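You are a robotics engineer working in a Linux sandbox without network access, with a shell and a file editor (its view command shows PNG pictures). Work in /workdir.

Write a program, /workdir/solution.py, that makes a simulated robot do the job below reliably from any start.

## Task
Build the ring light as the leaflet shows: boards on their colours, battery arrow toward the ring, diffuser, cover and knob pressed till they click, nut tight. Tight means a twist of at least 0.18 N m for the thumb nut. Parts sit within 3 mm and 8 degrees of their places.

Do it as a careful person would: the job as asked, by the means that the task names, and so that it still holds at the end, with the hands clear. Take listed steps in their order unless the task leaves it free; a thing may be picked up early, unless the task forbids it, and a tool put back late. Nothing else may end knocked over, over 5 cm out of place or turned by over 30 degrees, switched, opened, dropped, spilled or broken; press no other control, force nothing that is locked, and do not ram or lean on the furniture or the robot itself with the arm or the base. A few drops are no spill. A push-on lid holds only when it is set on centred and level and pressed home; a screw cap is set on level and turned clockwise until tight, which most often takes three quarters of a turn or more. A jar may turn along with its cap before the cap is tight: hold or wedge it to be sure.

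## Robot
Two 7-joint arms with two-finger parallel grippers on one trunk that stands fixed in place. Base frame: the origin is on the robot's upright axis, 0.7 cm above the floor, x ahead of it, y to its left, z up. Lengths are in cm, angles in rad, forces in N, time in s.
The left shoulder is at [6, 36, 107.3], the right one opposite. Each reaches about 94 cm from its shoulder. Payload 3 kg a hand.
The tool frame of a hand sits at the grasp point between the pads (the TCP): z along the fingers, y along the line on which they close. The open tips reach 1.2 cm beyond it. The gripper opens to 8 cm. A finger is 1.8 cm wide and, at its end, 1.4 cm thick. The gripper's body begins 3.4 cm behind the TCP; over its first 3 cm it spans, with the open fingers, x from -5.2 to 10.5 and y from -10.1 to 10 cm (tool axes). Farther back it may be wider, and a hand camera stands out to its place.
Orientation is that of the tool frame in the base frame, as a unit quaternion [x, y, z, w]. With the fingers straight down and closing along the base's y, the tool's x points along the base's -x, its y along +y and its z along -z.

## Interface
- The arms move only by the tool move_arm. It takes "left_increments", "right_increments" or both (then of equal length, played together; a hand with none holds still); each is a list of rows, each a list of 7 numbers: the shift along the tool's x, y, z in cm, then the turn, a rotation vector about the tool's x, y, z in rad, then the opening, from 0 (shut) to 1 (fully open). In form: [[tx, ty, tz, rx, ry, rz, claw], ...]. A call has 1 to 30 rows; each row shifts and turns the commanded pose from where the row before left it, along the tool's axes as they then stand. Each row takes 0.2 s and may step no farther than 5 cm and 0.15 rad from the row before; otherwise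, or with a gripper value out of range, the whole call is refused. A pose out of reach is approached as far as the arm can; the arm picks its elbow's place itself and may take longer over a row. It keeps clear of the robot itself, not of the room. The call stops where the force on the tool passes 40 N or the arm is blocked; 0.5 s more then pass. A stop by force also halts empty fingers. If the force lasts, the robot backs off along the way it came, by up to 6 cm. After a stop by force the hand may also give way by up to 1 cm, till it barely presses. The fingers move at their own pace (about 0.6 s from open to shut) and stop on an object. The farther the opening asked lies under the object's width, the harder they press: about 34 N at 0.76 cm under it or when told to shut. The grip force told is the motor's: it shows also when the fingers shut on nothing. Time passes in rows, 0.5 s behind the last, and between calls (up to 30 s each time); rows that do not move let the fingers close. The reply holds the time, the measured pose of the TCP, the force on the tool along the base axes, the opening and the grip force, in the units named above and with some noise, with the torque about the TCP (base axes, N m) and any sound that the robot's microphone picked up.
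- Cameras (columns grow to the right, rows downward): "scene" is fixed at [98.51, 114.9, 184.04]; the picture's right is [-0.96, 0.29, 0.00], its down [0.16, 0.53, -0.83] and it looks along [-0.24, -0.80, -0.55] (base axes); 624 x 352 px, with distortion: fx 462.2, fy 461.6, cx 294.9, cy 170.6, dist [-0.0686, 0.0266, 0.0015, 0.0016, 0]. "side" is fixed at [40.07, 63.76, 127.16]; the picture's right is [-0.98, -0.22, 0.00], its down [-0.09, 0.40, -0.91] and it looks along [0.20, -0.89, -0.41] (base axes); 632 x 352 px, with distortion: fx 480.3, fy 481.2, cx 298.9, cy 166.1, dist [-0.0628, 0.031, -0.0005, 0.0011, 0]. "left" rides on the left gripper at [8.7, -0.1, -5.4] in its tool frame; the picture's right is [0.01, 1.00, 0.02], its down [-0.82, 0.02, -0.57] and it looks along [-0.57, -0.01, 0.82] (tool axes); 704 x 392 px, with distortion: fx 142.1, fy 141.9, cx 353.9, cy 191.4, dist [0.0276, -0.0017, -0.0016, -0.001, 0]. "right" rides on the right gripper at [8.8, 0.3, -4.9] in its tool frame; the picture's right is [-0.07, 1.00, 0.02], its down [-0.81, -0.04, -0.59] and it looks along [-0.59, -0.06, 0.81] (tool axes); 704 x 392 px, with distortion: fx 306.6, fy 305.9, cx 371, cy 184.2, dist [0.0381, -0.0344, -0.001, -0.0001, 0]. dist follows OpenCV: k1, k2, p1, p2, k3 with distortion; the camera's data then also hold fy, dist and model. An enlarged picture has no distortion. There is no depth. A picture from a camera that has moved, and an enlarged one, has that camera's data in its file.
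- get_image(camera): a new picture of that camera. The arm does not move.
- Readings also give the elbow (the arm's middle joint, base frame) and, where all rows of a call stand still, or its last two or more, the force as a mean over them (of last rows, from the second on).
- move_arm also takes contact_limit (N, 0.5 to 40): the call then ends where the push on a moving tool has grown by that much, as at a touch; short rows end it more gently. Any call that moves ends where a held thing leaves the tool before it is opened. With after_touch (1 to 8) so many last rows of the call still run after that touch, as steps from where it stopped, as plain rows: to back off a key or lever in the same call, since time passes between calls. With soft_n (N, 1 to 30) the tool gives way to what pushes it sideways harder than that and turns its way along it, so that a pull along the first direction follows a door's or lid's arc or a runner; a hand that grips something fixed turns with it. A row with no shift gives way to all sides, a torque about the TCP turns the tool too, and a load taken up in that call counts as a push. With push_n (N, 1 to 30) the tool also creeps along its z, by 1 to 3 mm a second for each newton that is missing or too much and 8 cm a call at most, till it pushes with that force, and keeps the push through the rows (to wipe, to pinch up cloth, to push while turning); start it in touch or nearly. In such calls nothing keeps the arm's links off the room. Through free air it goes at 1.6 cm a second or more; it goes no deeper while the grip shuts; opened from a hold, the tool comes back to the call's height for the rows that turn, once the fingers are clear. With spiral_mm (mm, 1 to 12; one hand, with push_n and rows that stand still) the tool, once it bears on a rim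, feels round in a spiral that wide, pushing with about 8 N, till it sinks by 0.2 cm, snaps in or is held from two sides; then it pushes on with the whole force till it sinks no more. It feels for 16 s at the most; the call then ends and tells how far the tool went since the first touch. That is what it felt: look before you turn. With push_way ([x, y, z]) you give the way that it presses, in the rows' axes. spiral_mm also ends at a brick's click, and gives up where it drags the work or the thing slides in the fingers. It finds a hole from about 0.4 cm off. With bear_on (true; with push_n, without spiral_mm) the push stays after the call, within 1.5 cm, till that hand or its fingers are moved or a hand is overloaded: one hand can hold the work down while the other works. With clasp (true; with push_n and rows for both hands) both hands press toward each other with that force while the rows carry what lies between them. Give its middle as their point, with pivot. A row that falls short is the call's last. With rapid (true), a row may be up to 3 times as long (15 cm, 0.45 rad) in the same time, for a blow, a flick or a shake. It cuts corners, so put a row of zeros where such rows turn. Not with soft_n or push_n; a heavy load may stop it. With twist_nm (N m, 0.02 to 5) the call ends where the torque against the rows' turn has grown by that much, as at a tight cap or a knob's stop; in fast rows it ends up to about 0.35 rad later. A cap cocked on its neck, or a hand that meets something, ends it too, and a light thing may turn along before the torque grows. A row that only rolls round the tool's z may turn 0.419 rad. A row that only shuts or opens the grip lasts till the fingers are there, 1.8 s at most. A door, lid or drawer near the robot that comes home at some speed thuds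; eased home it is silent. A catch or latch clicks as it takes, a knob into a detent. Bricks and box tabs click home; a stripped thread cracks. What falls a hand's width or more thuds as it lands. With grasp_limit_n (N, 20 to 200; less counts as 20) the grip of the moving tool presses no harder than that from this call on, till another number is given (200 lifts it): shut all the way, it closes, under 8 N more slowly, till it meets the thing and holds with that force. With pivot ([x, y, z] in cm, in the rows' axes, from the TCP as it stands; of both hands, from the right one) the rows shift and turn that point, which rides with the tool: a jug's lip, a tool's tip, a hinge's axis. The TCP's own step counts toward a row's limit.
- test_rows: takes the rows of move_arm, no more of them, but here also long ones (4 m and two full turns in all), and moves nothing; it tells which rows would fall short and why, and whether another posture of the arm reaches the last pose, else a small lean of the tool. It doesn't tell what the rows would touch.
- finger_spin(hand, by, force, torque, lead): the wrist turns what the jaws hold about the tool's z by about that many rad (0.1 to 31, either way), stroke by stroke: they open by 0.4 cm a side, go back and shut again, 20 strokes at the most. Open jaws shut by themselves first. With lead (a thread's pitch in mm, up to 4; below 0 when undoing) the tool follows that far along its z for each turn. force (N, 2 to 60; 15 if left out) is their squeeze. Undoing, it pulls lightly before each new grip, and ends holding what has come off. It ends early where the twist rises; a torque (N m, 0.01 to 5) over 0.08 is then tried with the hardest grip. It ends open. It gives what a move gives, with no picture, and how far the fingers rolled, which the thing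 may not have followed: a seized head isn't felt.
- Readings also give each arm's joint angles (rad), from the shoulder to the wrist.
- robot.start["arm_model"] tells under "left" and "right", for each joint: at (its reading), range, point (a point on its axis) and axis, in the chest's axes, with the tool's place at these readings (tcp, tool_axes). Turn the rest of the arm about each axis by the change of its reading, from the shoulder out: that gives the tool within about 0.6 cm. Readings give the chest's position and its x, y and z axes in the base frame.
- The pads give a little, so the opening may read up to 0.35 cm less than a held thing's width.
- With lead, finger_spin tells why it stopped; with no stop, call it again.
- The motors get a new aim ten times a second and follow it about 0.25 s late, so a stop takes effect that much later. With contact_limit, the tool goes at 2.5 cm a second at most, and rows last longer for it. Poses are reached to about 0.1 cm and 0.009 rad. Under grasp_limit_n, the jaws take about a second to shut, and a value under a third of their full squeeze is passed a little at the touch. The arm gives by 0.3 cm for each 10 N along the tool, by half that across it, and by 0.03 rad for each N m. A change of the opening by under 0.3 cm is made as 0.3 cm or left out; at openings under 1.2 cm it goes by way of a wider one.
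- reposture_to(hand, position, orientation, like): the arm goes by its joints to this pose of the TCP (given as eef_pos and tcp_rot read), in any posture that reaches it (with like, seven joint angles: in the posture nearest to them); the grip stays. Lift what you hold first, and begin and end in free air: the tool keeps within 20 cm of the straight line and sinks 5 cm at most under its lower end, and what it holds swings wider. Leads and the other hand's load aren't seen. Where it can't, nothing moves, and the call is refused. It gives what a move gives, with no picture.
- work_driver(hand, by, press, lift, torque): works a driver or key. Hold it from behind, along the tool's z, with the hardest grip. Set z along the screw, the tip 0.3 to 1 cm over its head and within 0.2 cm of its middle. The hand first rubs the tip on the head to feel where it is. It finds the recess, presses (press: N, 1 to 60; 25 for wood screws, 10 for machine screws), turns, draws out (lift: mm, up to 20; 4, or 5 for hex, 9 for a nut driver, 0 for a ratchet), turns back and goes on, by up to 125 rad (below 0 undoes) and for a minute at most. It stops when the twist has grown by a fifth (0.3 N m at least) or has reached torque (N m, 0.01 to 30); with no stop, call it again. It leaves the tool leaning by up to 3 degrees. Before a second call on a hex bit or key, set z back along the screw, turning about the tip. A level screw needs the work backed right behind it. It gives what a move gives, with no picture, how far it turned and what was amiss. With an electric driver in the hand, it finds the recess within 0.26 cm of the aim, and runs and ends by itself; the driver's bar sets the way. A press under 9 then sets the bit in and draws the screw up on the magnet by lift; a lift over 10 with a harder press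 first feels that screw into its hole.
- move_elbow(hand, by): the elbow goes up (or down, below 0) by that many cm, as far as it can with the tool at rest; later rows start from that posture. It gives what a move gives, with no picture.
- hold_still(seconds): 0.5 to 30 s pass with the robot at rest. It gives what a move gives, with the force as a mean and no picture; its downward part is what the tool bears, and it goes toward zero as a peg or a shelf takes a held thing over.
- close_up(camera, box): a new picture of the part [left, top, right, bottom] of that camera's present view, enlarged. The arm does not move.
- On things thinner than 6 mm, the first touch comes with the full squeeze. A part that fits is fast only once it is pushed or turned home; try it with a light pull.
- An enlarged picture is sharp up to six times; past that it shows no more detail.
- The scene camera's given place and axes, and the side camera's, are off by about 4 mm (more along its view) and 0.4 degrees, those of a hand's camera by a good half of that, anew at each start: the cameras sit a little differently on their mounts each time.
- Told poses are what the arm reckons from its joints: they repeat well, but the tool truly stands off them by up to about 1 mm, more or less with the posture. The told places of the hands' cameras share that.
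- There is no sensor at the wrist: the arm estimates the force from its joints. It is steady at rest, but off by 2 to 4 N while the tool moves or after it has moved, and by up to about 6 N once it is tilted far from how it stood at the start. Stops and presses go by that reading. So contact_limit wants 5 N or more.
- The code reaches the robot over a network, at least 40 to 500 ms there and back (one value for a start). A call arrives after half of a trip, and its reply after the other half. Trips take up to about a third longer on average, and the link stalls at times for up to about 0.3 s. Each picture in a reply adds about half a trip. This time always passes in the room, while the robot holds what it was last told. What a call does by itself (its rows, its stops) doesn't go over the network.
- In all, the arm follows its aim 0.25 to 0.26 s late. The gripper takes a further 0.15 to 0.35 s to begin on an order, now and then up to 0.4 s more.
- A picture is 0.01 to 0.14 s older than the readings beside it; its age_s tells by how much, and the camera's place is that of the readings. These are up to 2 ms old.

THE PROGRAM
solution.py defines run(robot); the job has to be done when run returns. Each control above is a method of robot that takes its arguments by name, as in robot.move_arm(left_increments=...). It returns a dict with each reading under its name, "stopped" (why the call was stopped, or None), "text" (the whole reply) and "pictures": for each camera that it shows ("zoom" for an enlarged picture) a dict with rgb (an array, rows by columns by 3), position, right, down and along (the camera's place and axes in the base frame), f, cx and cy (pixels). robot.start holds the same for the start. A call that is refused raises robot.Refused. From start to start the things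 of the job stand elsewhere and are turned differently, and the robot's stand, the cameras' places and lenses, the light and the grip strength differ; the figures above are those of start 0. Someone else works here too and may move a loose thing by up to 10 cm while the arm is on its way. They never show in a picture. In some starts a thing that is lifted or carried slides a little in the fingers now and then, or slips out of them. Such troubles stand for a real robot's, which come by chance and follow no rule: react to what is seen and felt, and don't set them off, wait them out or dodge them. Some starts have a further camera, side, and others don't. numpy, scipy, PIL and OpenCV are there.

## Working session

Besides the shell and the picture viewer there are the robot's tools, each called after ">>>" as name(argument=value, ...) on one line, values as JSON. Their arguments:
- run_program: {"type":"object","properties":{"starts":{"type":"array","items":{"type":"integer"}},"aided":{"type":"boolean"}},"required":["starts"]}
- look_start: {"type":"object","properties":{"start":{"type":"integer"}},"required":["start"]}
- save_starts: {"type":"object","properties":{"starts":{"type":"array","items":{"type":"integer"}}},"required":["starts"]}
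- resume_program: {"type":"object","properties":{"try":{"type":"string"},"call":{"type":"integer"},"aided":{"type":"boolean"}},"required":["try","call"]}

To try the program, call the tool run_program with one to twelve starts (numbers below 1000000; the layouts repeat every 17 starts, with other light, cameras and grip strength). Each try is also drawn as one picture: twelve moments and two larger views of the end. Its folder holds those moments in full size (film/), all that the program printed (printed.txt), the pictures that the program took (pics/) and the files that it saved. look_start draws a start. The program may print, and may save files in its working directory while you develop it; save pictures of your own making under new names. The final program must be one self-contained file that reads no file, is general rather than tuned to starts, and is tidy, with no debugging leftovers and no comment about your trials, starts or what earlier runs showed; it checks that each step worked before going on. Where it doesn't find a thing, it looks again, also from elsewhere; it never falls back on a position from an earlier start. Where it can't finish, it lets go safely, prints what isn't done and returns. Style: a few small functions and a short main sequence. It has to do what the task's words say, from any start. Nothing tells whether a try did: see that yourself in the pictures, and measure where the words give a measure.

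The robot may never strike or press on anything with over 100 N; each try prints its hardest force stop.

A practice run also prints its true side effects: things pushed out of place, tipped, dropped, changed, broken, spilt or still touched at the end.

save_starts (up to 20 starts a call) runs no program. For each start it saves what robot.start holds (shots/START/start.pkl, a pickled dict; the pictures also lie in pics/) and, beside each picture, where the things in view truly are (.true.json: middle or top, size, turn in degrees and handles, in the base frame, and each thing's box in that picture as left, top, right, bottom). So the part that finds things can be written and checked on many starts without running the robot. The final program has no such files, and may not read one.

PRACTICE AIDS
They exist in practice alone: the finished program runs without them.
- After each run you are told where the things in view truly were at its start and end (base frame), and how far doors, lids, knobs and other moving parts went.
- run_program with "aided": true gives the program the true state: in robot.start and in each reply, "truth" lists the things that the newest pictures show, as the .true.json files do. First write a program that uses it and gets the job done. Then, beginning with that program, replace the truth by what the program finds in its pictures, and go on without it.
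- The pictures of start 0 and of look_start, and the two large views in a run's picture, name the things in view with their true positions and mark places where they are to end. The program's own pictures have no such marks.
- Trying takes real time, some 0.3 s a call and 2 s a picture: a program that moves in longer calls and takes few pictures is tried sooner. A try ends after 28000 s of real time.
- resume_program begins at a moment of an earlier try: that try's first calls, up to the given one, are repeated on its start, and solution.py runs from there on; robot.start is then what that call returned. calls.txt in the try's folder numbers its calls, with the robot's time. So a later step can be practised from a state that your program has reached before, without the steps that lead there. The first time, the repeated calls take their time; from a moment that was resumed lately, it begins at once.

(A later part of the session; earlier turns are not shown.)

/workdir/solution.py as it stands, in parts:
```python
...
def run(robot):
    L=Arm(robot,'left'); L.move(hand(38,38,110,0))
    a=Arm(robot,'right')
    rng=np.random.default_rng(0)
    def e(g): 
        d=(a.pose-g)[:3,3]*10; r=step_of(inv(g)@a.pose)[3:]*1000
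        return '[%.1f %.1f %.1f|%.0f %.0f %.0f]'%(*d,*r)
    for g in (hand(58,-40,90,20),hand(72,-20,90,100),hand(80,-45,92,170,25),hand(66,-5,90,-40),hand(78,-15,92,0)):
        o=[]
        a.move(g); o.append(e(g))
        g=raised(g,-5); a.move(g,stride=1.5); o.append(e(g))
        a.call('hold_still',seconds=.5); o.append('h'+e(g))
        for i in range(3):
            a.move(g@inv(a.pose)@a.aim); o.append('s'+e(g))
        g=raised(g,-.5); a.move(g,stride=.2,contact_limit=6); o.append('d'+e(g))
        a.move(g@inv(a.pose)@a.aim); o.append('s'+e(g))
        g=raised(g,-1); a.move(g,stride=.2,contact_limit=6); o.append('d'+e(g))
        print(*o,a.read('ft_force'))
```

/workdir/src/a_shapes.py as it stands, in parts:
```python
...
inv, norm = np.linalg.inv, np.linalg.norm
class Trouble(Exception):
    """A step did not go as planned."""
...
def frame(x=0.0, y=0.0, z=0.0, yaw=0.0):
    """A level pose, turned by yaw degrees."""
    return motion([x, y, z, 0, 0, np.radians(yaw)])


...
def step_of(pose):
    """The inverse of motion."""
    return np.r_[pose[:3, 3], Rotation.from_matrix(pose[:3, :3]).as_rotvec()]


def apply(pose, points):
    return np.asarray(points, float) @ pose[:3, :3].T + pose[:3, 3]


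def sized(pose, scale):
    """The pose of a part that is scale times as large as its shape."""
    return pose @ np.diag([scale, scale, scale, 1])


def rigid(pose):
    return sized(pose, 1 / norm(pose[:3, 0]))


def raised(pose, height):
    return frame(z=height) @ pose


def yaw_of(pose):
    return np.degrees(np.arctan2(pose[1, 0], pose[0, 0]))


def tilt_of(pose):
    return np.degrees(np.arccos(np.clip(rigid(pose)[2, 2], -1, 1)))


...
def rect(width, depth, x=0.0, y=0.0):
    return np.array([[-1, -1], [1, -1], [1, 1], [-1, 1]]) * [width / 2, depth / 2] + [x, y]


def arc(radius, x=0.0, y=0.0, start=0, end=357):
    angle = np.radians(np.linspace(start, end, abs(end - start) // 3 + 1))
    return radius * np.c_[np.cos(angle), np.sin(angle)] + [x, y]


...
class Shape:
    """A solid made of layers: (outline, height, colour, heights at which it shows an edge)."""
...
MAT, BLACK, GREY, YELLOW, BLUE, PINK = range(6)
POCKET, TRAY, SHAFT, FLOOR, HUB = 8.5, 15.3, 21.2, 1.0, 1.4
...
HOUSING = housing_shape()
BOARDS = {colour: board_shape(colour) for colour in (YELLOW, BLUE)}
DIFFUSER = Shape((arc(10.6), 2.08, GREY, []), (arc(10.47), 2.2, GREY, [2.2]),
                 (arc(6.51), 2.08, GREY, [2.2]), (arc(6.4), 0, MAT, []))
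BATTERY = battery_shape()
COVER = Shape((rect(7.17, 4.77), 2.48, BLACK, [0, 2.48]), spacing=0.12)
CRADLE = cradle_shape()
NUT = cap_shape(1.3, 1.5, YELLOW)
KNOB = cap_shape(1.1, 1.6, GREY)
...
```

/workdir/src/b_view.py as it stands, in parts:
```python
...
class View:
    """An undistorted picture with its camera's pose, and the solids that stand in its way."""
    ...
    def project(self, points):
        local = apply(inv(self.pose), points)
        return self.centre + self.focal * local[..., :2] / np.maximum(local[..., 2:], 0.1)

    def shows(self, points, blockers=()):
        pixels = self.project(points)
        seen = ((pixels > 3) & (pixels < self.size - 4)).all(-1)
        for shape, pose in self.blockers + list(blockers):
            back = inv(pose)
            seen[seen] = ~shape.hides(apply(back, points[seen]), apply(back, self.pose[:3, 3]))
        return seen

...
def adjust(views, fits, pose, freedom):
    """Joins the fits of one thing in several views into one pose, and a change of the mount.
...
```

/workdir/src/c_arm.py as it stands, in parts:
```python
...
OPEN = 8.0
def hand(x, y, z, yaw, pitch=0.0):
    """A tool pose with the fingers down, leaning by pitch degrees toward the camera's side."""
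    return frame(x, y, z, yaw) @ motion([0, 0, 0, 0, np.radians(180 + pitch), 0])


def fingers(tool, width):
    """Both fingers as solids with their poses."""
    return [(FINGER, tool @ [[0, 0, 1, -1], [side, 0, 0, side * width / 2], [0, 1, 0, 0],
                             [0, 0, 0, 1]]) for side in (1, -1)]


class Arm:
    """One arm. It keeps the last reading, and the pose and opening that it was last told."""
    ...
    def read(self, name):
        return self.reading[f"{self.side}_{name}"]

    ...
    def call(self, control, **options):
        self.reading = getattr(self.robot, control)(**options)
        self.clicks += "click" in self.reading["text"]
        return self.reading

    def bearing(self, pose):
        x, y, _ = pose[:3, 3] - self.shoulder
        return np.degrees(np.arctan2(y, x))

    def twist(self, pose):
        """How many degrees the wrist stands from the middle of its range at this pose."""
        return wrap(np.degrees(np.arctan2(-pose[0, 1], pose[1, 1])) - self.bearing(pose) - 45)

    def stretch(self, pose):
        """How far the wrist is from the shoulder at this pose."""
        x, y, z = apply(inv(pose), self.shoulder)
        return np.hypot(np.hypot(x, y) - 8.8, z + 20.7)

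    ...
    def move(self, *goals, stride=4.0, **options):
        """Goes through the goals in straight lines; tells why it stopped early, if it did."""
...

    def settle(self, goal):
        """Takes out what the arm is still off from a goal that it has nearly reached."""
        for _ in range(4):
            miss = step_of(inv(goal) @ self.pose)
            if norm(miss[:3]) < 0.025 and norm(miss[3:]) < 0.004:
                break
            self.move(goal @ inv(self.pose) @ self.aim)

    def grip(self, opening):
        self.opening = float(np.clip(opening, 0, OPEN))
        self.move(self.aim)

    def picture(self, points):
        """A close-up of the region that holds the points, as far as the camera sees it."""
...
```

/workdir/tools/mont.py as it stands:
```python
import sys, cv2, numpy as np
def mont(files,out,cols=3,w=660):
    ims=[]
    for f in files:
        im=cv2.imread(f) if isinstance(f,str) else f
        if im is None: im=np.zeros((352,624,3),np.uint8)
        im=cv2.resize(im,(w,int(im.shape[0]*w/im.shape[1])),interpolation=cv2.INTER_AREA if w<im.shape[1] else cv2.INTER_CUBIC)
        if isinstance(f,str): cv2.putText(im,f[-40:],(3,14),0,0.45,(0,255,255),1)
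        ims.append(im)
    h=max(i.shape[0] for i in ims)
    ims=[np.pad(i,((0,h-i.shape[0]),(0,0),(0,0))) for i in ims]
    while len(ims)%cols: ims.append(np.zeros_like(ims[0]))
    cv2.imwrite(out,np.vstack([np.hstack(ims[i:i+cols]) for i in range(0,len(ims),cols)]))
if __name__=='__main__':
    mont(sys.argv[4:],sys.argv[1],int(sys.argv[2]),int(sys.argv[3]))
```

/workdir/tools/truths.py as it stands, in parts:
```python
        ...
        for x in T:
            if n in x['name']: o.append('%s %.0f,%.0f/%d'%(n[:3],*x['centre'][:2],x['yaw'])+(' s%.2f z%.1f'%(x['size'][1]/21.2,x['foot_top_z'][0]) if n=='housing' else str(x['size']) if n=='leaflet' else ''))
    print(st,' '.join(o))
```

>>> run_program(starts=[7,3])

```text
start 7: the program ran to its end; ended at 64 s after 46 calls; force stops 0; side effects: none; picture: runs/007_start7/film.png
truly, at the start (base frame, cm): ring light housing middle [75.3, -18.4, 77.9], turned -84.0 degrees; yellow light board middle [69.0, -47.8, 77.1], turned 76.0 degrees; blue light board middle [59.2, -49.2, 77.1], turned -99.0 degrees; yellow light board middle [83.9, -51.3, 77.1], turned 117.0 degrees; blue light board middle [76.2, -52.6, 77.1], turned -95.0 degrees; battery pack middle [64.8, -33.8, 77.3], turned -88.0 degrees; phone cradle middle [62.9, 0.0, 78.3], turned -42.0 degrees; battery cover middle [85.3, -31.8, 77.5], turned 88.0 degrees; diffuser ring middle [76.2, 12.2, 77.4], turned -132.0 degrees; thumb nut middle [62.8, -25.9, 77.0], turned 167.0 degrees; dimmer knob middle [82.4, -39.7, 77.1], turned 146.0 degrees; green backdrop board middle [82.9, -18.6, 75.8], turned -92.0 degrees; ring light leaflet middle [98.8, -19.1, 88.9], turned -92.0 degrees; pair of orange shorts middle [70.1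, 45.5, 95.2], its own corners (two of the hem, then the upper outer ends) [[65.9, 46.5, 92.0], [66.3, 34.6, 92.0], [77.2, 33.6, 92.3], [79.7, 47.7, 92.1]], the middle of its top edge [72.3, 37.8, 92.0], 18% lying open
truly, at the end (base frame, cm): ring light housing middle [75.3, -18.4, 77.9], turned -84.0 degrees; yellow light board middle [69.0, -47.8, 77.1], turned 76.0 degrees; blue light board middle [59.2, -49.2, 77.1], turned -99.0 degrees; yellow light board middle [83.9, -51.3, 77.1], turned 117.0 degrees; blue light board middle [76.2, -52.6, 77.1], turned -95.0 degrees; battery pack middle [64.8, -33.8, 77.3], turned -88.0 degrees; phone cradle middle [62.9, 0.0, 78.3], turned -42.0 degrees; battery cover middle [85.3, -31.8, 77.5], turned 88.0 degrees; diffuser ring middle [76.2, 12.2, 77.4], turned -132.0 degrees; thumb nut middle [62.8, -25.9, 77.0], turned 167.0 degrees; dimmer knob middle [82.4, -39.7, 77.1], turned 146.0 degrees; green backdrop board middle [82.9, -18.6, 75.8], turned -92.0 degrees; ring light leaflet middle [98.8, -19.1, 88.9], turned -92.0 degrees; pair of orange shorts middle [70.1, 45.5, 95.2], its own corners (two of the hem, then the upper outer ends) [[65.9, 46.5, 92.0], [66.3, 34.6, 92.0], [77.2, 33.6, 92.3], [79.7, 47.7, 92.1]], the middle of its top edge [72.3, 37.8, 92.0], 18% lying open; square post middle [63.0, -20.5, 44.3], turned 61.0 degrees; grey backdrop board middle [85.3, -20.7, 42.8], turned -90.0 degrees
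[-0.4 -0.8 -0.2|-4 -3 -3] [-0.7 -0.3 -0.3|-4 -3 -3] h[-0.7 -0.3 -0.3|-4 -3 -3] s[0.2 1.2 -0.3|-1 6 -3] s[0.6 -0.7 1.0|3 -4 5] s[-0.6 0.4 -0.7|3 -4 -3] d[-0.6 0.9 -0.1|3 -4 -3] s[0.5 -0.6 0.0|-4 1 -5] d[-0.1 0.8 0.0|-4 1 -3] [0.2, -0.2, 0.8]
[-0.8 1.6 -1.1|-1 -4 -4] [-0.8 1.4 -0.5|0 -3 2] h[-0.6 1.1 -0.5|0 -3 2] s[0.6 0.1 -0.3|-2 10 2] s[-0.7 0.2 0.1|2 -4 -10] s[0.0 -0.7 -0.1|0 -3 0] d[-0.4 1.2 -0.3|2 -4 0] s[0.5 0.5 -0.4|-7 1 3] d[-0.2 1.2 -0.5|-6 2 0] [-1.0, 0.6, 1.2]
[0.6 2.9 0.0|-2 -3 -1] [0.4 1.2 0.0|-2 -3 -1] h[0.3 1.2 0.0|-2 -3 -1] s[0.0 -0.1 0.1|3 1 3] s[0.0 -0.2 0.2|3 1 3] s[-0.3 -0.8 -0.5|-2 3 -9] d[0.6 1.5 0.0|-3 3 -7] s[-0.4 -0.9 -0.1|-2 -5 3] d[0.2 1.5 0.4|-1 -3 4] [-1.9, 0.8, 2.4]
[-0.9 0.7 0.0|1 -4 2] [-1.1 1.1 0.2|-1 -4 -2] h[-1.0 1.0 0.3|-1 -4 -2] s[-0.1 0.1 -0.8|-1 4 -4] s[0.3 -0.1 1.0|1 -4 7] s[0.5 -0.3 -0.4|0 6 -4] d[-0.6 1.2 0.2|-1 -4 -2] s[-0.1 0.6 0.0|-1 4 -4] d[-0.4 0.8 0.0|-1 4 -2] [0.3, 1.7, -0.3]
[-0.2 1.1 0.2|-6 2 -6] [0.0 0.9 0.6|-6 -2 2] h[-0.2 1.0 0.3|-6 -2 0] s[-0.3 -0.3 0.1|2 4 -0] s[0.3 0.7 -0.8|8 -2 -0] s[-0.1 -0.5 0.3|-6 -2 0] d[0.0 1.4 0.2|-6 -2 0] s[-0.4 -0.2 0.0|2 6 -0] d[-1.1 1.4 -0.1|2 6 -0] [-0.3, 0.8, 1.2]

start 3: the program ran to its end; ended at 66 s after 46 calls; force stops 0; side effects: none; picture: runs/007_start3/film.png
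truly, at the start (base frame, cm): ring light housing middle [71.3, -28.2, 76.2], turned -93.0 degrees; yellow light board middle [64.3, -57.2, 75.4], turned 92.0 degrees; blue light board middle [55.9, -54.7, 75.4], turned 107.0 degrees; yellow light board middle [82.5, -57.0, 75.4], turned -80.0 degrees; blue light board middle [71.4, -55.3, 75.4], turned 97.0 degrees; battery pack middle [57.2, -41.6, 75.6], turned 97.0 degrees; phone cradle middle [57.8, -8.6, 76.6], turned -149.0 degrees; battery cover middle [81.5, -38.7, 75.8], turned 87.0 degrees; diffuser ring middle [74.6, 4.1, 75.7], turned -64.0 degrees; thumb nut middle [55.9, -33.2, 75.3], turned -71.0 degrees; dimmer knob middle [82.7, -45.5, 75.3], turned -89.0 degrees; pair of orange shorts middle [71.7, 38.2, 93.4], its own corners (two of the hem, then the upper outer ends) [[67.6, 39.5, 90.2], [67.2, 27.6, 90.3], [78.0, 25.9, 90.6], [81.5, 39.8, 90.4]], the middle of its top edge [73.4, 30.4, 90.3], 18% lying open
truly, at the end (base frame, cm): ring light housing middle [71.3, -28.2, 76.2], turned -93.0 degrees; yellow light board middle [64.3, -57.2, 75.4], turned 92.0 degrees; blue light board middle [55.9, -54.7, 75.4], turned 107.0 degrees; yellow light board middle [82.5, -57.0, 75.4], turned -80.0 degrees; blue light board middle [71.4, -55.3, 75.4], turned 97.0 degrees; battery pack middle [57.2, -41.6, 75.6], turned 97.0 degrees; phone cradle middle [57.8, -8.6, 76.6], turned -149.0 degrees; battery cover middle [81.5, -38.7, 75.8], turned 87.0 degrees; diffuser ring middle [74.6, 4.1, 75.7], turned -64.0 degrees; thumb nut middle [55.9, -33.2, 75.3], turned -71.0 degrees; dimmer knob middle [82.7, -45.5, 75.3], turned -89.0 degrees; green backdrop board middle [79.2, -26.0, 74.0], turned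 -93.0 degrees; ring light leaflet middle [95.7, -26.9, 87.4], turned -93.0 degrees; pair of orange shorts middle [71.7, 38.2, 93.4], its own corners (two of the hem, then the upper outer ends) [[67.6, 39.5, 90.2], [67.2, 27.6, 90.3], [78.0, 25.9, 90.6], [81.5, 39.8, 90.4]], the middle of its top edge [73.4, 30.4, 90.3], 18% lying open
[0.0 0.0 -0.3|-0 2 -3] [0.0 0.0 0.2|-0 0 -3] h[0.0 -0.1 0.2|0 -2 -3] s[0.0 -0.1 0.2|0 -2 -3] s[0.0 -0.1 0.2|0 -2 7] s[0.2 -0.2 -0.8|1 6 -3] d[0.2 -0.5 0.5|0 -2 -3] s[-0.1 -0.2 -0.6|0 -2 -3] d[0.1 0.0 0.4|-0 0 -3] [-0.9, -2.8, 0.1]
[0.4 0.4 0.7|3 0 -5] [0.0 0.3 0.5|3 0 2] h[-0.2 0.4 0.4|3 0 2] s[0.2 -0.6 0.6|3 0 2] s[-0.2 0.6 -0.7|-6 -0 -4] s[0.0 -0.5 0.5|-6 -0 -4] d[0.0 -0.5 -0.2|-6 -0 -4] s[-0.3 0.5 0.1|3 0 6] d[0.3 -0.3 0.8|3 0 6] [-0.4, -2.4, 0.6]
[0.8 1.1 -0.4|-2 1 -1] [-0.3 -0.5 0.2|0 1 -2] h[-0.3 -0.5 0.2|0 1 -2] s[0.7 -0.1 0.2|0 1 -2] s[0.0 -0.4 0.2|0 1 -2] s[-0.3 0.9 -0.2|-4 1 7] d[-0.2 -0.3 0.7|-2 -1 -3] s[0.9 0.2 -0.4|0 1 -2] d[0.8 0.0 1.0|0 3 -2] [-1.7, -1.6, 1.9]
[-0.1 -0.9 0.6|1 2 -0] [0.1 -1.1 0.7|-0 -0 -0] h[0.0 -1.1 0.8|2 -1 -2] s[-0.2 0.4 -0.5|2 -1 -2] s[-0.2 0.2 -0.5|2 -1 -2] s[0.7 -0.4 0.5|-8 -4 7] d[-0.4 -0.7 0.5|3 1 -0] s[0.8 -0.2 0.0|1 2 -2] d[-0.3 -0.5 -0.2|1 2 -2] [-2.3, -2.7, -0.4]
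[-0.1 -0.8 1.0|-4 4 0] [-0.4 -0.8 0.7|-2 4 4] h[-0.4 -0.9 0.8|-2 4 4] s[0.2 0.4 -0.3|4 -6 -6] s[0.5 -0.2 0.0|-2 4 4] s[-0.7 0.1 0.3|4 -6 -4] d[-0.7 -1.2 0.7|2 -4 -2] s[1.1 0.4 0.2|-6 4 -2] d[0.5 -0.4 0.7|4 4 -2] [-0.2, -3.4, 0.7]
```

```bash
cd /workdir && cat > src/x_exp1.py <<'E'
import pickle
def run(robot):
    L=Arm(robot,'left'); L.move(hand(38,38,110,0))
    a=Arm(robot,'right')
    rng=np.random.default_rng(0)
    def e(g): return np.r_[(a.pose-g)[:3,3]*10,step_of(inv(g)@a.pose)[3:]*1000]
    R={}
    for gain in (1.0,0.6):
      for rep in range(2):
        for g in (hand(58,-40,90,20),hand(72,-20,90,100),hand(78,-45,92,170,25),hand(66,-5,90,-40),hand(76,-15,92,0)):
            g=frame(*rng.uniform(-2,2,2))@g
            o=[]
            a.move(g); o.append(e(g))
            g=raised(g,-5); a.move(g,stride=1.5); o.append(e(g))
            for i in range(4):
                a.move(frame(*gain*(g-a.pose)[:3,3])@a.aim); o.append(e(g))
            for d in (.3,.3,.6):
                g=raised(g,-d); a.move(raised(a.aim,-d),stride=.2,contact_limit=6); o.append(e(g))
            R.setdefault(gain,[]).append(o)
    for k,v in R.items():
        v=np.array(v); print(k,'xy rms',np.sqrt((v[...,:2]**2).sum(2).mean(0)).round(2),'max',norm(v[...,:2],axis=2).max(0).round(1))
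    pickle.dump(R,open('R.pkl','wb'))
E
cat src/a_shapes.py src/b_view.py src/c_arm.py src/x_exp1.py > solution.py
```

```text
(no output)
```

>>> run_program(starts=[7,3], aided=true)

```text
start 7: the program ran to its end; ended at 222 s after 181 calls; force stops 0; side effects: none; picture: runs/008_start7/film.png
truly, at the start (base frame, cm): ring light housing middle [75.3, -18.4, 77.9], turned -84.0 degrees; yellow light board middle [69.0, -47.8, 77.1], turned 76.0 degrees; blue light board middle [59.2, -49.2, 77.1], turned -99.0 degrees; yellow light board middle [83.9, -51.3, 77.1], turned 117.0 degrees; blue light board middle [76.2, -52.6, 77.1], turned -95.0 degrees; battery pack middle [64.8, -33.8, 77.3], turned -88.0 degrees; phone cradle middle [62.9, 0.0, 78.3], turned -42.0 degrees; battery cover middle [85.3, -31.8, 77.5], turned 88.0 degrees; diffuser ring middle [76.2, 12.2, 77.4], turned -132.0 degrees; thumb nut middle [62.8, -25.9, 77.0], turned 167.0 degrees; dimmer knob middle [82.4, -39.7, 77.1], turned 146.0 degrees; green backdrop board middle [82.9, -18.6, 75.8], turned -92.0 degrees; ring light leaflet middle [98.8, -19.1, 88.9], turned -92.0 degrees; pair of orange shorts middle [70.1, 45.5, 95.2], its own corners (two of the hem, then the upper outer ends) [[65.9, 46.5, 92.0], [66.3, 34.6, 92.0], [77.2, 33.6, 92.3], [79.7, 47.7, 92.1]], the middle of its top edge [72.3, 37.8, 92.0], 18% lying open
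truly, at the end (base frame, cm): ring light housing middle [75.3, -18.4, 77.9], turned -84.0 degrees; yellow light board middle [69.0, -47.8, 77.1], turned 76.0 degrees; blue light board middle [59.2, -49.2, 77.1], turned -99.0 degrees; yellow light board middle [83.9, -51.3, 77.1], turned 117.0 degrees; blue light board middle [76.2, -52.6, 77.1], turned -95.0 degrees; battery pack middle [64.8, -33.8, 77.3], turned -88.0 degrees; phone cradle middle [62.9, 0.0, 78.3], turned -42.0 degrees; battery cover middle [85.3, -31.8, 77.5], turned 88.0 degrees; diffuser ring middle [76.2, 12.2, 77.4], turned -132.0 degrees; thumb nut middle [62.8, -25.9, 77.0], turned 167.0 degrees; dimmer knob middle [82.4, -39.7, 77.1], turned 146.0 degrees; green backdrop board middle [82.9, -18.6, 75.8], turned -92.0 degrees; ring light leaflet middle [98.8, -19.1, 88.9], turned -92.0 degrees; pair of orange shorts middle [70.1, 45.5, 95.2], its own corners (two of the hem, then the upper outer ends) [[65.9, 46.5, 92.0], [66.3, 34.6, 92.0], [77.2, 33.6, 92.3], [79.7, 47.7, 92.1]], the middle of its top edge [72.3, 37.8, 92.0], 18% lying open; square post middle [63.0, -20.5, 44.3], turned 61.0 degrees; grey backdrop board middle [85.3, -20.7, 42.8], turned -90.0 degrees
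1.0 xy rms [1.19 0.93 0.54 0.47 0.37 0.59 0.6  0.6  0.7 ] max [2.1 1.4 1.  0.9 0.7 1.  1.  1.  1. ]
0.6 xy rms [1.48 1.21 0.8  0.49 0.52 0.53 0.37 0.37 0.53] max [2.3 1.9 1.3 0.8 0.8 1.  0.6 0.5 0.8]

start 3: the program ran to its end; ended at 238 s after 181 calls; force stops 0; side effects: none; picture: runs/008_start3/film.png
truly, at the start (base frame, cm): ring light housing middle [71.3, -28.2, 76.2], turned -93.0 degrees; yellow light board middle [64.3, -57.2, 75.4], turned 92.0 degrees; blue light board middle [55.9, -54.7, 75.4], turned 107.0 degrees; yellow light board middle [82.5, -57.0, 75.4], turned -80.0 degrees; blue light board middle [71.4, -55.3, 75.4], turned 97.0 degrees; battery pack middle [57.2, -41.6, 75.6], turned 97.0 degrees; phone cradle middle [57.8, -8.6, 76.6], turned -149.0 degrees; battery cover middle [81.5, -38.7, 75.8], turned 87.0 degrees; diffuser ring middle [74.6, 4.1, 75.7], turned -64.0 degrees; thumb nut middle [55.9, -33.2, 75.3], turned -71.0 degrees; dimmer knob middle [82.7, -45.5, 75.3], turned -89.0 degrees; pair of orange shorts middle [71.7, 38.2, 93.4], its own corners (two of the hem, then the upper outer ends) [[67.6, 39.5, 90.2], [67.2, 27.6, 90.3], [78.0, 25.9, 90.6], [81.5, 39.8, 90.4]], the middle of its top edge [73.4, 30.4, 90.3], 18% lying open
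truly, at the end (base frame, cm): ring light housing middle [71.3, -28.2, 76.2], turned -93.0 degrees; yellow light board middle [64.3, -57.2, 75.4], turned 92.0 degrees; blue light board middle [55.9, -54.7, 75.4], turned 107.0 degrees; yellow light board middle [82.5, -57.0, 75.4], turned -80.0 degrees; blue light board middle [71.4, -55.3, 75.4], turned 97.0 degrees; battery pack middle [57.2, -41.6, 75.6], turned 97.0 degrees; phone cradle middle [57.8, -8.6, 76.6], turned -149.0 degrees; battery cover middle [81.5, -38.7, 75.8], turned 87.0 degrees; diffuser ring middle [74.6, 4.1, 75.7], turned -64.0 degrees; thumb nut middle [55.9, -33.2, 75.3], turned -71.0 degrees; dimmer knob middle [82.7, -45.5, 75.3], turned -89.0 degrees; green backdrop board middle [79.2, -26.0, 74.0], turned -93.0 degrees; ring light leaflet middle [95.7, -26.9, 87.4], turned -93.0 degrees; pair of orange shorts middle [71.7, 38.2, 93.4], its own corners (two of the hem, then the upper outer ends) [[67.6, 39.5, 90.2], [67.2, 27.6, 90.3], [78.0, 25.9, 90.6], [81.5, 39.8, 90.4]], the middle of its top edge [73.4, 30.4, 90.3], 18% lying open
1.0 xy rms [0.68 0.69 0.65 0.61 0.64 0.8  0.54 0.66 0.64] max [1.2 0.9 0.9 1.  1.  1.4 0.8 1.  0.8]
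0.6 xy rms [1.01 0.82 0.54 0.43 0.63 0.46 0.61 0.61 0.53] max [2.  1.4 0.9 0.8 1.1 0.8 1.  0.9 0.9]
```

```bash
cd /workdir && python - <<'E'
s=open('src/c_arm.py').read()
old=s[s.index("    def settle"):s.index("    def grip")]
new='''    def shift(self, way, **options):
        return self.move(frame(*way) @ self.aim, **options)

    def settle(self, goal):
        """Goes to a goal nearby and takes out what the joints' friction leaves of the way."""
        self.move(goal, stride=1.5)
        for _ in range(5):
            miss = (goal - self.pose)[:3, 3]
            if norm(miss[:2]) < 0.03:
                break
            self.shift(0.7 * miss)

'''
s=s.replace(old,new)
open('src/c_arm.py','w').write(s)
E
cat > src/d_parts.py <<'E'

# ---------------------------------------------------------------- the parts and how to hold them

class Part:
    """One thing of the kit.

    grips: (turn of the hand, offset along its closing line, width) for each way to hold it;
    tips: heights over its foot at which the fingertips may end; period: the turn after which
    it looks the same; entry: how far above its seat it first meets the housing.
    """

    def __init__(self, name, shape, grips=(), tips=(), period=360, entry=0.0):
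        self.name, self.shape, self.grips, self.tips = name, shape, grips, tips
        self.period, self.entry = period, entry
        self.pose = self.seat = None

    @property
    def round(self):
        return self.period < 90


def kit():
    """The loose parts, in the order of the leaflet."""
    def across(x_width, y_width):
        return [(a, 0, w) for a, w in zip(range(0, 360, 90), [y_width, x_width] * 2) if w]

    def around(width, offset=0):
        return [(a, side, width) for a in range(0, 360, 15) for side in {offset, -offset}]

    boards = [Part(f"{name} board", BOARDS[colour], across(1.4, 1.8), (0.55, 1.05), entry=0.9)
              for name, colour in (("yellow", YELLOW), ("blue", BLUE)) for _ in range(2)]
    return boards + [Part("diffuser", DIFFUSER, around(4.2, POCKET), (0.5,), 15, 1.7),
                     Part("battery", BATTERY, across(0, 3.6), (1.1,), entry=1.0),
                     Part("cover", COVER, across(7.2, 4.8), (0.7, 1.3, 1.75), 180, 2.1),
                     Part("cradle", CRADLE, across(2.8, 0), (0.18,), 180, 1.85),
                     Part("nut", NUT, around(2.6), (0.6,), 15, 1.05),
                     Part("knob", KNOB, around(2.2), (0.45,), 15, 1.05)]


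def box_points(low, high):
    axes = [np.linspace(a, b, int((b - a) / 0.6) + 2) for a, b in zip(low, high)]
    points = np.array(list(itertools.product(*axes)))
    return points[((points == low) | (points == high)).sum(1) > 0]


BODY = np.vstack([box_points([-2.6, -10.5, -4.5], [2.6, 10.5, -3.25]),
                  box_points([-3.6, -10.6, -9], [3.6, 10.6, -4.5])[::3],
                  box_points([-5.5, -2.1, -7.5], [10.9, 2.1, -3.25])[::2]])
PAD = np.vstack([box_points([-0.98, 0, -0.6], [0.98, 1.45, 1.26]),
                 box_points([-1.1, 1, -3.4], [1.1, 2.75, -2])])


def hand_points(tool, opening):
    pad = PAD + [0, opening / 2, 0]
    return apply(tool, np.vstack([BODY, pad, pad * [1, -1, 1]]))


def clear(points, solids):
    """Whether no point lies in or under any of the solids."""
    for shape, pose in solids:
        local = apply(inv(pose), points)
        local = local[local[:, 2] < shape.top]
        heights = shape.read(shape.heights, local[:, :2])
        if ((heights > 0) & (local[:, 2] < heights)).any():
            return False
    return True


Grasp = namedtuple("Grasp", "cost tool width opening")


def grasps(part, scale):
    """Ways to hold the part; tool is the hand's pose in the part's frame."""
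    for (turn, offset, width), tip, pitch, room in itertools.product(
            part.grips, part.tips, (0, 12, 22, 32, 42), (1.2, 0.5)):
        lean = np.radians(pitch)
        height = tip * scale + 1.2 * np.cos(lean) + 0.9 * np.sin(lean)
        tool = frame(yaw=turn) @ hand(0.5 * np.sin(lean), offset * scale, height, 0, pitch)
        opening = min(width * scale + room, OPEN)
        cost = pitch / 15 + 2 * (tip - part.tips[0]) + 1 / (opening - width * scale)
        if opening > width * scale + 0.1:
            yield Grasp(cost, tool, width * scale, opening)

E
cat > src/x_exp2.py <<'E'
import pickle,time
np.set_printoptions(precision=2,suppress=True,linewidth=170)
LOGF=open('log.txt','w')
def log(*a): print(*a,file=LOGF,flush=True)
REC=[]
def extra(r): return ' | '.join(l for l in r['text'].split('\n') if not l.startswith(('left_','right_','time','chest','right joints','left joints')))
def draw(view,shape,pose,txt=''):
    im=np.clip(255*(view.rgb[...,::-1]/255)**.7,0,255).astype(np.uint8).copy()
    P=apply(pose,shape.points); P=P[view.shows(P,[(shape,pose)])]
    for u in view.project(P): cv2.circle(im,tuple(int(round(x*8)) for x in u),9,(0,0,255),-1,cv2.LINE_AA,3)
    cv2.putText(im,txt,(3,20),0,.7,(255,0,255),2); return im
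_fit=fit
def fit(view,shape,pose,axes,span,slack=0.0,tag=''):
    f=_fit(view,shape,pose,axes,span,slack); n=len(REC)
    d=step_of(inv(axes)@f.pose@inv(pose)@axes)
    log('  fit',n,tag,'q%.2f seen%.2f'%(f.quality,f.seen),'mm',(d[:3]*10).round(1),'deg',np.degrees(d[3:]).round(1))
    REC.append(1); cv2.imwrite('f%03d.jpg'%n,draw(view,shape,f.pose,'%d %s %.2f'%(n,tag,f.quality)))
    return f
NAMES={'yellow board':'yellow light board','blue board':'blue light board','battery':'battery pack','cradle':'phone cradle','cover':'battery cover','diffuser':'diffuser ring','nut':'thumb nut','knob':'dimmer knob'}
def truth_pose(t,s):
    p=frame(*t['centre'][:2],t['foot_top_z'][0],t['yaw'])
    if 'housing' in t['name']: p=p@frame(-6.3*s)
    if 'light board' in t['name']: p=p@frame(0,.95*s,0,90)
    return sized(p,s)
LEAFLET=Shape(*[(rect(1,40.5,x+.5),(x+1)*1.39,GREY,[]) for x in range(18)])

class Bench:
    def __init__(self,robot):
        self.arm=Arm(robot,'right'); self.mount=np.eye(4); self.parts=kit(); self.housing=Part('housing',HOUSING); self.leaflet=Part('leaflet',LEAFLET)
        self.held=self.grip=None; self.robot=robot
    def solids(self,*but):
        if self.held: self.held.pose=self.arm.pose@self.grip
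        return [(p.shape,p.pose) for p in [self.housing,self.leaflet]+self.parts if p not in but and p.pose is not None]
    def look(self,part,centre=None,radius=None):
        blockers=self.solids(part)+fingers(self.arm.pose,self.arm.width)
        if centre is None:
            lo,hi=part.shape.low-1.2,part.shape.high+1.2
            pts=apply(part.pose,list(itertools.product(*zip([*lo,0],[*hi,part.shape.top]))))
        else: pts=centre+np.c_[arc(radius),np.zeros(120)]
        return View(self.arm.picture(pts),self.mount,blockers)
    def lookout(self,point,dist,yaw,pitch,off=8):
        tool=hand(0,0,0,yaw,pitch); cam=tool@self.arm.camera
        return frame(*(point-apply(cam,[0,-dist*np.sin(np.radians(off)),dist*np.cos(np.radians(off))])))@tool
    def travel(self,goal):
        a=self.arm; top=self.level+9
        def up(p): return raised(p,max(0,top-p[2,3]))
        def inn(p):
            w=(p[:3,3]-a.shoulder)[:2]; return frame(*w*min(0,70/norm(w)-1))@p
        pts=[up(a.aim)]
        if abs(a.twist(goal)-a.twist(a.aim))>25 or norm((goal-a.aim)[:2,3])>8: pts+=[inn(up(a.aim)),inn(up(goal))]
        st=a.move(*pts,up(goal),goal)
        if st or norm((a.pose-goal)[:3,3])>.5: log('TRAVEL',st,(a.pose-goal)[:3,3],extra(a.reading)); raise Trouble('travel')
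    def strain(self,tool):
        a=self.arm; st,tw=a.stretch(tool),abs(a.twist(tool))
        return np.inf if st>70.8 or tw>152 else max(0,st-67)/2+(tw/150)**2
    def plan(self,part,goals):
        solids=self.solids(part); opts=[]
        for g in grasps(part,self.scale):
            t=rigid(part.pose)@g.tool; c=g.cost+self.strain(t)
            if c==np.inf: continue
            for goal in goals:
                for turn in range(0,360,part.period):
                    gl=goal@frame(yaw=turn); t2=rigid(gl)@g.tool
                    opts.append((c+self.strain(t2)+abs(self.arm.twist(t)+self.arm.bearing(t)-self.arm.twist(t2)-self.arm.bearing(t2))*part.shape.radius**2/1e4,g,gl,t,t2))
        opts.sort(key=lambda o:o[0]); ok={}
        for c,g,gl,t,t2 in opts:
            if c==np.inf: break
            if id(g) not in ok: ok[id(g)]=clear(hand_points(t,g.opening),solids)
            if ok[id(g)] and clear(hand_points(t2,g.width+.5),solids): return c,g,gl
    def truth(self,part):
        self.robot.get_image(camera='scene'); r=self.robot.get_image(camera='right')
        T=r['truth']; H=[t for t in T if 'housing' in t['name']]
        for t in T:
            if t['name']==NAMES[part.name] and H:
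                rel=inv(rigid(truth_pose(H[0],self.scale)@part.seat))@rigid(truth_pose(t,self.scale))
                if norm(rel[:3,3])<4: log('  TRUTH',part.name,rel[:3,3],'%.1f'%yaw_of(rel),{k:v for k,v in t.items() if k not in('name','size','box','centre','yaw')},'H',H[0]['centre'],H[0]['yaw'])

def flat(p): return frame(*p[:3,3],yaw_of(p))
def pick(b,part,g):
    a=b.arm; a.opening=g.opening
    b.travel(raised(rigid(part.pose)@g.tool,7.5))
    yaw=0 if part.round else 1
    v1=b.look(part); f1=fit(v1,part.shape,part.pose,flat(part.pose),[.8,.8,0,0,0,.1*yaw],tag='hover'); part.pose=f1.pose
    tool=rigid(part.pose)@g.tool; over=max(part.pose[2,3]+(part.shape.top if part.shape is not CRADLE else .8)*b.scale+.35-hand_points(tool,0)[:,2].min(),0)
    a.move(raised(tool,over),stride=2)
    v2=b.look(part); f2=fit(v2,part.shape,part.pose,flat(part.pose),[.3,.3,0,0,0,.03*yaw],tag='over')
    part.pose=adjust([v1,v2],[f1,f2],part.pose,[1,1,.3,10*yaw])[0]; log('  joint',(part.pose-f1.pose)[:3,3]*10)
    a.settle(raised(rigid(part.pose)@g.tool,over))
    st=a.shift([0,0,-over],stride=.5,contact_limit=8); log('  down',st,a.read('ft_force'))
    a.grip(0); log('  width',a.width,'exp %.2f'%g.width,a.read('grip_force'),a.read('ft_force'))
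    f=fit(b.look(part),part.shape,part.pose,flat(part.pose),[.25,.25,0,0,0,.03*yaw],tag='shut'); part.pose=f.pose
    b.held,b.grip=part,inv(a.pose)@part.pose
def put(b,part,seat):
    a=b.arm; H=b.housing; yaw=0 if part.round else 1
    rel=inv(H.pose)@seat
    b.travel(raised(seat@inv(b.grip),part.entry+3.5)); log('  width',a.width)
    v=b.look(part); f=fit(v,part.shape,part.pose,a.pose,[.3,0,.3,0,.1,0],[.3,.05,.3,.02,.1,.02],tag='inhand')
    v1=b.look(H,seat[:3,3],9); f1=fit(v1,HOUSING,H.pose,flat(seat),[.4,.4,0,0,0,.02],[0,0,.1,0,0,0],tag='housing')
    a.move(raised(seat@inv(b.grip),part.entry*b.scale+.4),stride=2)
    v2=b.look(H,seat[:3,3],7); f2=fit(v2,HOUSING,f1.pose,flat(seat),[.2,.2,0,0,0,.01],[0,0,.1,0,0,0],tag='housing2')
    new=adjust([v1,v2],[f1,f2],f1.pose,[1,1,.3,10])[0]; log('  seat moved',(new@rel-seat)[:3,3]*10)
    H.pose=new; seat=H.pose@rel
    goal=seat@inv(b.grip); over=part.entry*b.scale+.25
    a.settle(raised(goal,over)); log('  settled',(a.pose-raised(goal,over))[:3,3]*10,a.read('ft_force'))
    st=a.shift([0,0,-over-.3],stride=.2,contact_limit=6); log('  down',st,(a.pose-goal)[:3,3]*10,a.read('ft_force'),extra(a.reading))
    if (a.pose-goal)[2,3]>.15 and part.shape is not NUT:
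        st=a.move(a.aim,push_n=12,spiral_mm=3,push_way=(-a.pose[2,:3]).tolist()); log('  spiral',st,(a.pose-goal)[:3,3]*10,a.read('ft_force'),extra(a.reading))
    if part.shape in (DIFFUSER,COVER,KNOB):
        st=a.move(*[a.aim]*8,push_n=28,push_way=(-a.pose[2,:3]).tolist()); log('  push',st,(a.pose-goal)[:3,3]*10,a.read('ft_force'),extra(a.reading))
    if part.shape is NUT:
        for i in range(4):
            a.call('finger_spin',hand='right',by=12,lead=1.0,torque=.25); log('  spin',(a.pose-goal)[:3,3]*10,a.read('ft_force'),a.read('moment'),a.width,extra(a.reading)); b.truth(part)
            if a.reading['stopped'] or 'twist' in extra(a.reading): break
        a.aim=a.pose
    else:
        v=b.look(part); fit(v,part.shape,part.pose,a.pose,[.3,0,.3,0,.1,0],[.3,.05,.3,.02,.1,.02],tag='seated')
    b.held=None; part.pose=seat
    a.grip(part.width+.6); a.shift([0,0,7.5],stride=2)
    f=fit(b.look(part),part.shape,part.pose,flat(part.pose),[.4,.4,0,0,0,.05*yaw],[0,0,.2,.03,.03,0],tag='check')
    b.truth(part)

def run(robot):
    Arm(robot,'left').move(hand(38,38,110,0))
    b=Bench(robot); a=b.arm
    T={}
    a.move(hand(62,-26,108,10,0))
    for c in ('scene','right'):
        for t in robot.get_image(camera=c)['truth']+robot.start['truth']: T[t['name'],tuple(t['centre'])]=t
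    T=list(T.values())
    H=[t for t in T if 'housing' in t['name']][0]; s=b.scale=(H['size'][0]+H['size'][1])/55
    b.housing.pose=truth_pose(H,s); b.level=H['foot_top_z'][0]
    for t in T:
        if 'leaflet' in t['name']: b.leaflet.pose=truth_pose(t,1)@frame(yaw=90)@frame(-9.3)
    for p in b.parts:
        t=[t for t in T if t['name']==NAMES[p.name]][0]; T.remove(t); p.pose=truth_pose(t,s)
    C=b.housing.pose[:3,3]+[0,0,1]; views=[]
    for yaw,pitch,d,side in ((0,0,26,14),(0,0,26,-14),(-80,12,27,0),(90,12,27,8),(180,42,29,0)):
        a.move(b.lookout(apply(frame(*C,yaw),[0,side,0]),d,yaw,pitch)); views.append(b.look(b.housing))
    fits=[fit(v,HOUSING,b.housing.pose,flat(b.housing.pose),[1,1,0,0,0,.04],[1,1,1,.02,.02,.04],'cal') for v in views]
    p0=b.housing.pose
    b.housing.pose,b.mount=adjust(views,fits,p0,[5,5,5,20,.3,.25,.25,.35,.005,.005,.005]); b.scale=norm(b.housing.pose[:3,0]); b.level=b.housing.pose[2,3]
    log('cal',(b.housing.pose-p0)[:3,3],b.scale,s,step_of(b.mount))
    for p in b.parts: p.pose=sized(frame(*p.pose[:2,3],b.level,yaw_of(p.pose)),b.scale)
    seats={BOARDS[YELLOW]:[frame(yaw=t)@frame(POCKET,0,FLOOR) for t in (90,270)],BOARDS[BLUE]:[frame(yaw=t)@frame(POCKET,0,FLOOR) for t in (180,0)],
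      DIFFUSER:[frame(z=FLOOR)],BATTERY:[frame(TRAY,0,FLOOR)],COVER:[frame(TRAY,0,FLOOR)],CRADLE:[frame(z=HUB)],NUT:[frame(z=HUB+.8)],KNOB:[frame(SHAFT,0,HUB)]}
    b.parts[:2]=sorted(b.parts[:2],key=lambda p:p.pose[0,3]); b.parts[2:4]=sorted(b.parts[2:4],key=lambda p:p.pose[0,3])
    spot=b.parts[0].pose[:3,3].copy()
    for p in b.parts:
        p.seat=seats[p.shape].pop(0); t0=time.time()
        pl=b.plan(p,[b.housing.pose@p.seat])
        if pl is None:
            pl=b.plan(p,[sized(frame(*spot,yaw_of(p.pose)),b.scale)])
            if pl is None: log('NO PLAN',p.name); continue
            log('stage',p.name,'cost %.1f pitch %.0f w %.2f open %.2f'%(pl[0],180-tilt_of(pl[1].tool),pl[1].width,pl[1].opening))
            pick(b,p,pl[1]); b.travel(raised(pl[2]@inv(b.grip),.5)); a.shift([0,0,-1],stride=.2,contact_limit=6); b.solids(); b.held=None; p.pose=pl[2]; a.grip(pl[1].opening); a.shift([0,0,6],stride=1.5)
            pl=b.plan(p,[b.housing.pose@p.seat])
        log(p.name,'t=%.0f'%a.reading['time'],'cost %.1f pitch %.0f w %.2f open %.2f plan %.1fs'%(pl[0],180-tilt_of(pl[1].tool),pl[1].width,pl[1].opening,time.time()-t0))
        p.width=pl[1].width
        pick(b,p,pl[1]); put(b,p,pl[2])
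    b.travel(hand(55,-36,105,0))
E
cat src/a_shapes.py src/b_view.py src/c_arm.py src/d_parts.py src/x_exp2.py > solution.py; cd out && python ../solution.py
```

```text
(no output)
```

>>> run_program(starts=[0], aided=true)

```text
start 0: the program crashed; ended at 45 s after 25 calls; force stops 0; side effects: none; picture: runs/009_start0/film.png
truly, at the start (base frame, cm): ring light housing middle [70.3, -29.4, 76.4], turned -95.0 degrees; yellow light board middle [62.2, -57.7, 75.6], turned 82.0 degrees; blue light board middle [55.7, -55.7, 75.6], turned -120.0 degrees; yellow light board middle [79.7, -57.5, 75.6], turned 80.0 degrees; blue light board middle [69.2, -57.7, 75.6], turned 67.0 degrees; battery pack middle [54.9, -41.7, 75.8], turned 121.0 degrees; phone cradle middle [57.0, -11.2, 76.8], turned -169.0 degrees; battery cover middle [80.0, -40.5, 76.0], turned 85.0 degrees; diffuser ring middle [72.5, 0.8, 75.8], turned 27.0 degrees; thumb nut middle [54.7, -30.6, 75.5], turned -134.0 degrees; dimmer knob middle [77.7, -49.0, 75.5], turned -40.0 degrees; pair of orange shorts middle [73.1, 37.9, 93.6], its own corners (two of the hem, then the upper outer ends) [[69.0, 39.4, 90.4], [68.2, 27.5, 90.5], [78.9, 25.4, 90.8], [82.9, 39.2, 90.6]], the middle of its top edge [74.5, 30.0, 90.5], 18% lying open; green backdrop board middle [78.3, -27.6, 74.2], turned -95.0 degrees
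truly, at the end (base frame, cm): ring light housing middle [70.3, -29.4, 76.4], turned -95.0 degrees; yellow light board middle [69.1, -39.2, 77.6], turned -22.0 degrees; blue light board middle [55.7, -55.7, 75.6], turned -120.0 degrees; yellow light board middle [79.7, -57.5, 75.6], turned 80.0 degrees; blue light board middle [69.2, -57.7, 75.6], turned 67.0 degrees; battery pack middle [54.9, -41.7, 75.8], turned 121.0 degrees; phone cradle middle [57.0, -11.2, 76.8], turned -169.0 degrees; battery cover middle [80.0, -40.5, 76.0], turned 85.0 degrees; diffuser ring middle [72.5, 0.8, 75.8], turned 27.0 degrees; thumb nut middle [54.7, -30.6, 75.5], turned -134.0 degrees; dimmer knob middle [77.7, -49.0, 75.5], turned -40.0 degrees; green backdrop board middle [78.3, -27.6, 74.2], turned -95.0 degrees; ring light leaflet middle [94.7, -29.1, 87.7], turned -95.0 degrees; pair of orange shorts middle [73.1, 37.9, 93.6], its own corners (two of the hem, then the upper outer ends) [[69.0, 39.4, 90.4], [68.2, 27.5, 90.5], [78.9, 25.4, 90.8], [82.9, 39.2, 90.6]], the middle of its top edge [74.5, 30.0, 90.5], 18% lying open; square post middle [59.5, -27.0, 42.7], turned 48.0 degrees; grey backdrop board middle [81.7, -29.4, 41.2], turned -95.0 degrees
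Traceback (most recent call last):
  File "solution.py", line 696, in run
    pick(b,p,pl[1]); put(b,p,pl[2])
                     ~~~^^^^^^^^^^^
  File "solution.py", line 633, in put
    b.travel(raised(seat@inv(b.grip),part.entry+3.5)); log('  width',a.width)
    ~~~~~~~~^^^^^^^^^^^^^^^^^^^^^^^^^^^^^^^^^^^^^^^^^
  File "solution.py", line 589, in travel
    if st or norm((a.pose-goal)[:3,3])>.5: log('TRAVEL',st,(a.pose-goal)[:3,3],extra(a.reading)); raise Trouble('travel')
                                                                                                  ^^^^^^^^^^^^^^^^^^^^^^^
<run_path>.Trouble: travel
```

```bash
cd /workdir && cat runs/009_start0/log.txt; python tools/mont.py out/a.png 2 700 runs/009_start0/f00[5-7].jpg $(ls runs/009_start0/film/* | tail -1)
```

```text
  fit 0 cal q0.77 seen0.68 mm [-0.9  1.9  0.4] deg [-0.3  0.1 -0.5]
  fit 1 cal q0.86 seen0.68 mm [-1.2  2.3  1.2] deg [-0.2  0.2 -0.4]
  fit 2 cal q0.87 seen0.67 mm [2.  1.3 0.6] deg [-0.1  0.1 -0.5]
  fit 3 cal q0.83 seen0.57 mm [-2.7 -0.7  0.8] deg [-0.4 -0.1 -0.4]
  fit 4 cal q0.84 seen0.72 mm [ 0.4 -2.7 -1. ] deg [-1.   0.1 -0.5]
cal [ 0.01  0.04 -0.12] 1.0547918281980633 1.0563636363636364 [-0.02 -0.29  0.08  0.   -0.   -0.  ]
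yellow board t=26 cost 2.8 pitch 0 w 1.90 open 3.10 plan 0.0s
  fit 5 hover q0.99 seen0.97 mm [ 0.  -0.1  0. ] deg [-0.   0.   0.2]
  fit 6 over q0.97 seen0.97 mm [0.  0.3 0. ] deg [-0.   0.   0.1]
  joint [ 0.19 -0.17  0.32]
  down None [-0.8, -1.1, 0.8]
  width 1.84 exp 1.90 33.9 [-0.9, -1.1, 1.2]
  fit 7 shut q0.98 seen0.79 mm [-0.2 -0.2 -0. ] deg [-0.  -0.   0.1]
TRAVEL stopped in row 19 (right hand): the held thing left the tool; the commanded pose is now the measured one [ -9.34 -11.8    1.83] stopped in row 19 (right hand): the held thing left the tool; the commanded pose is now the measured one
```

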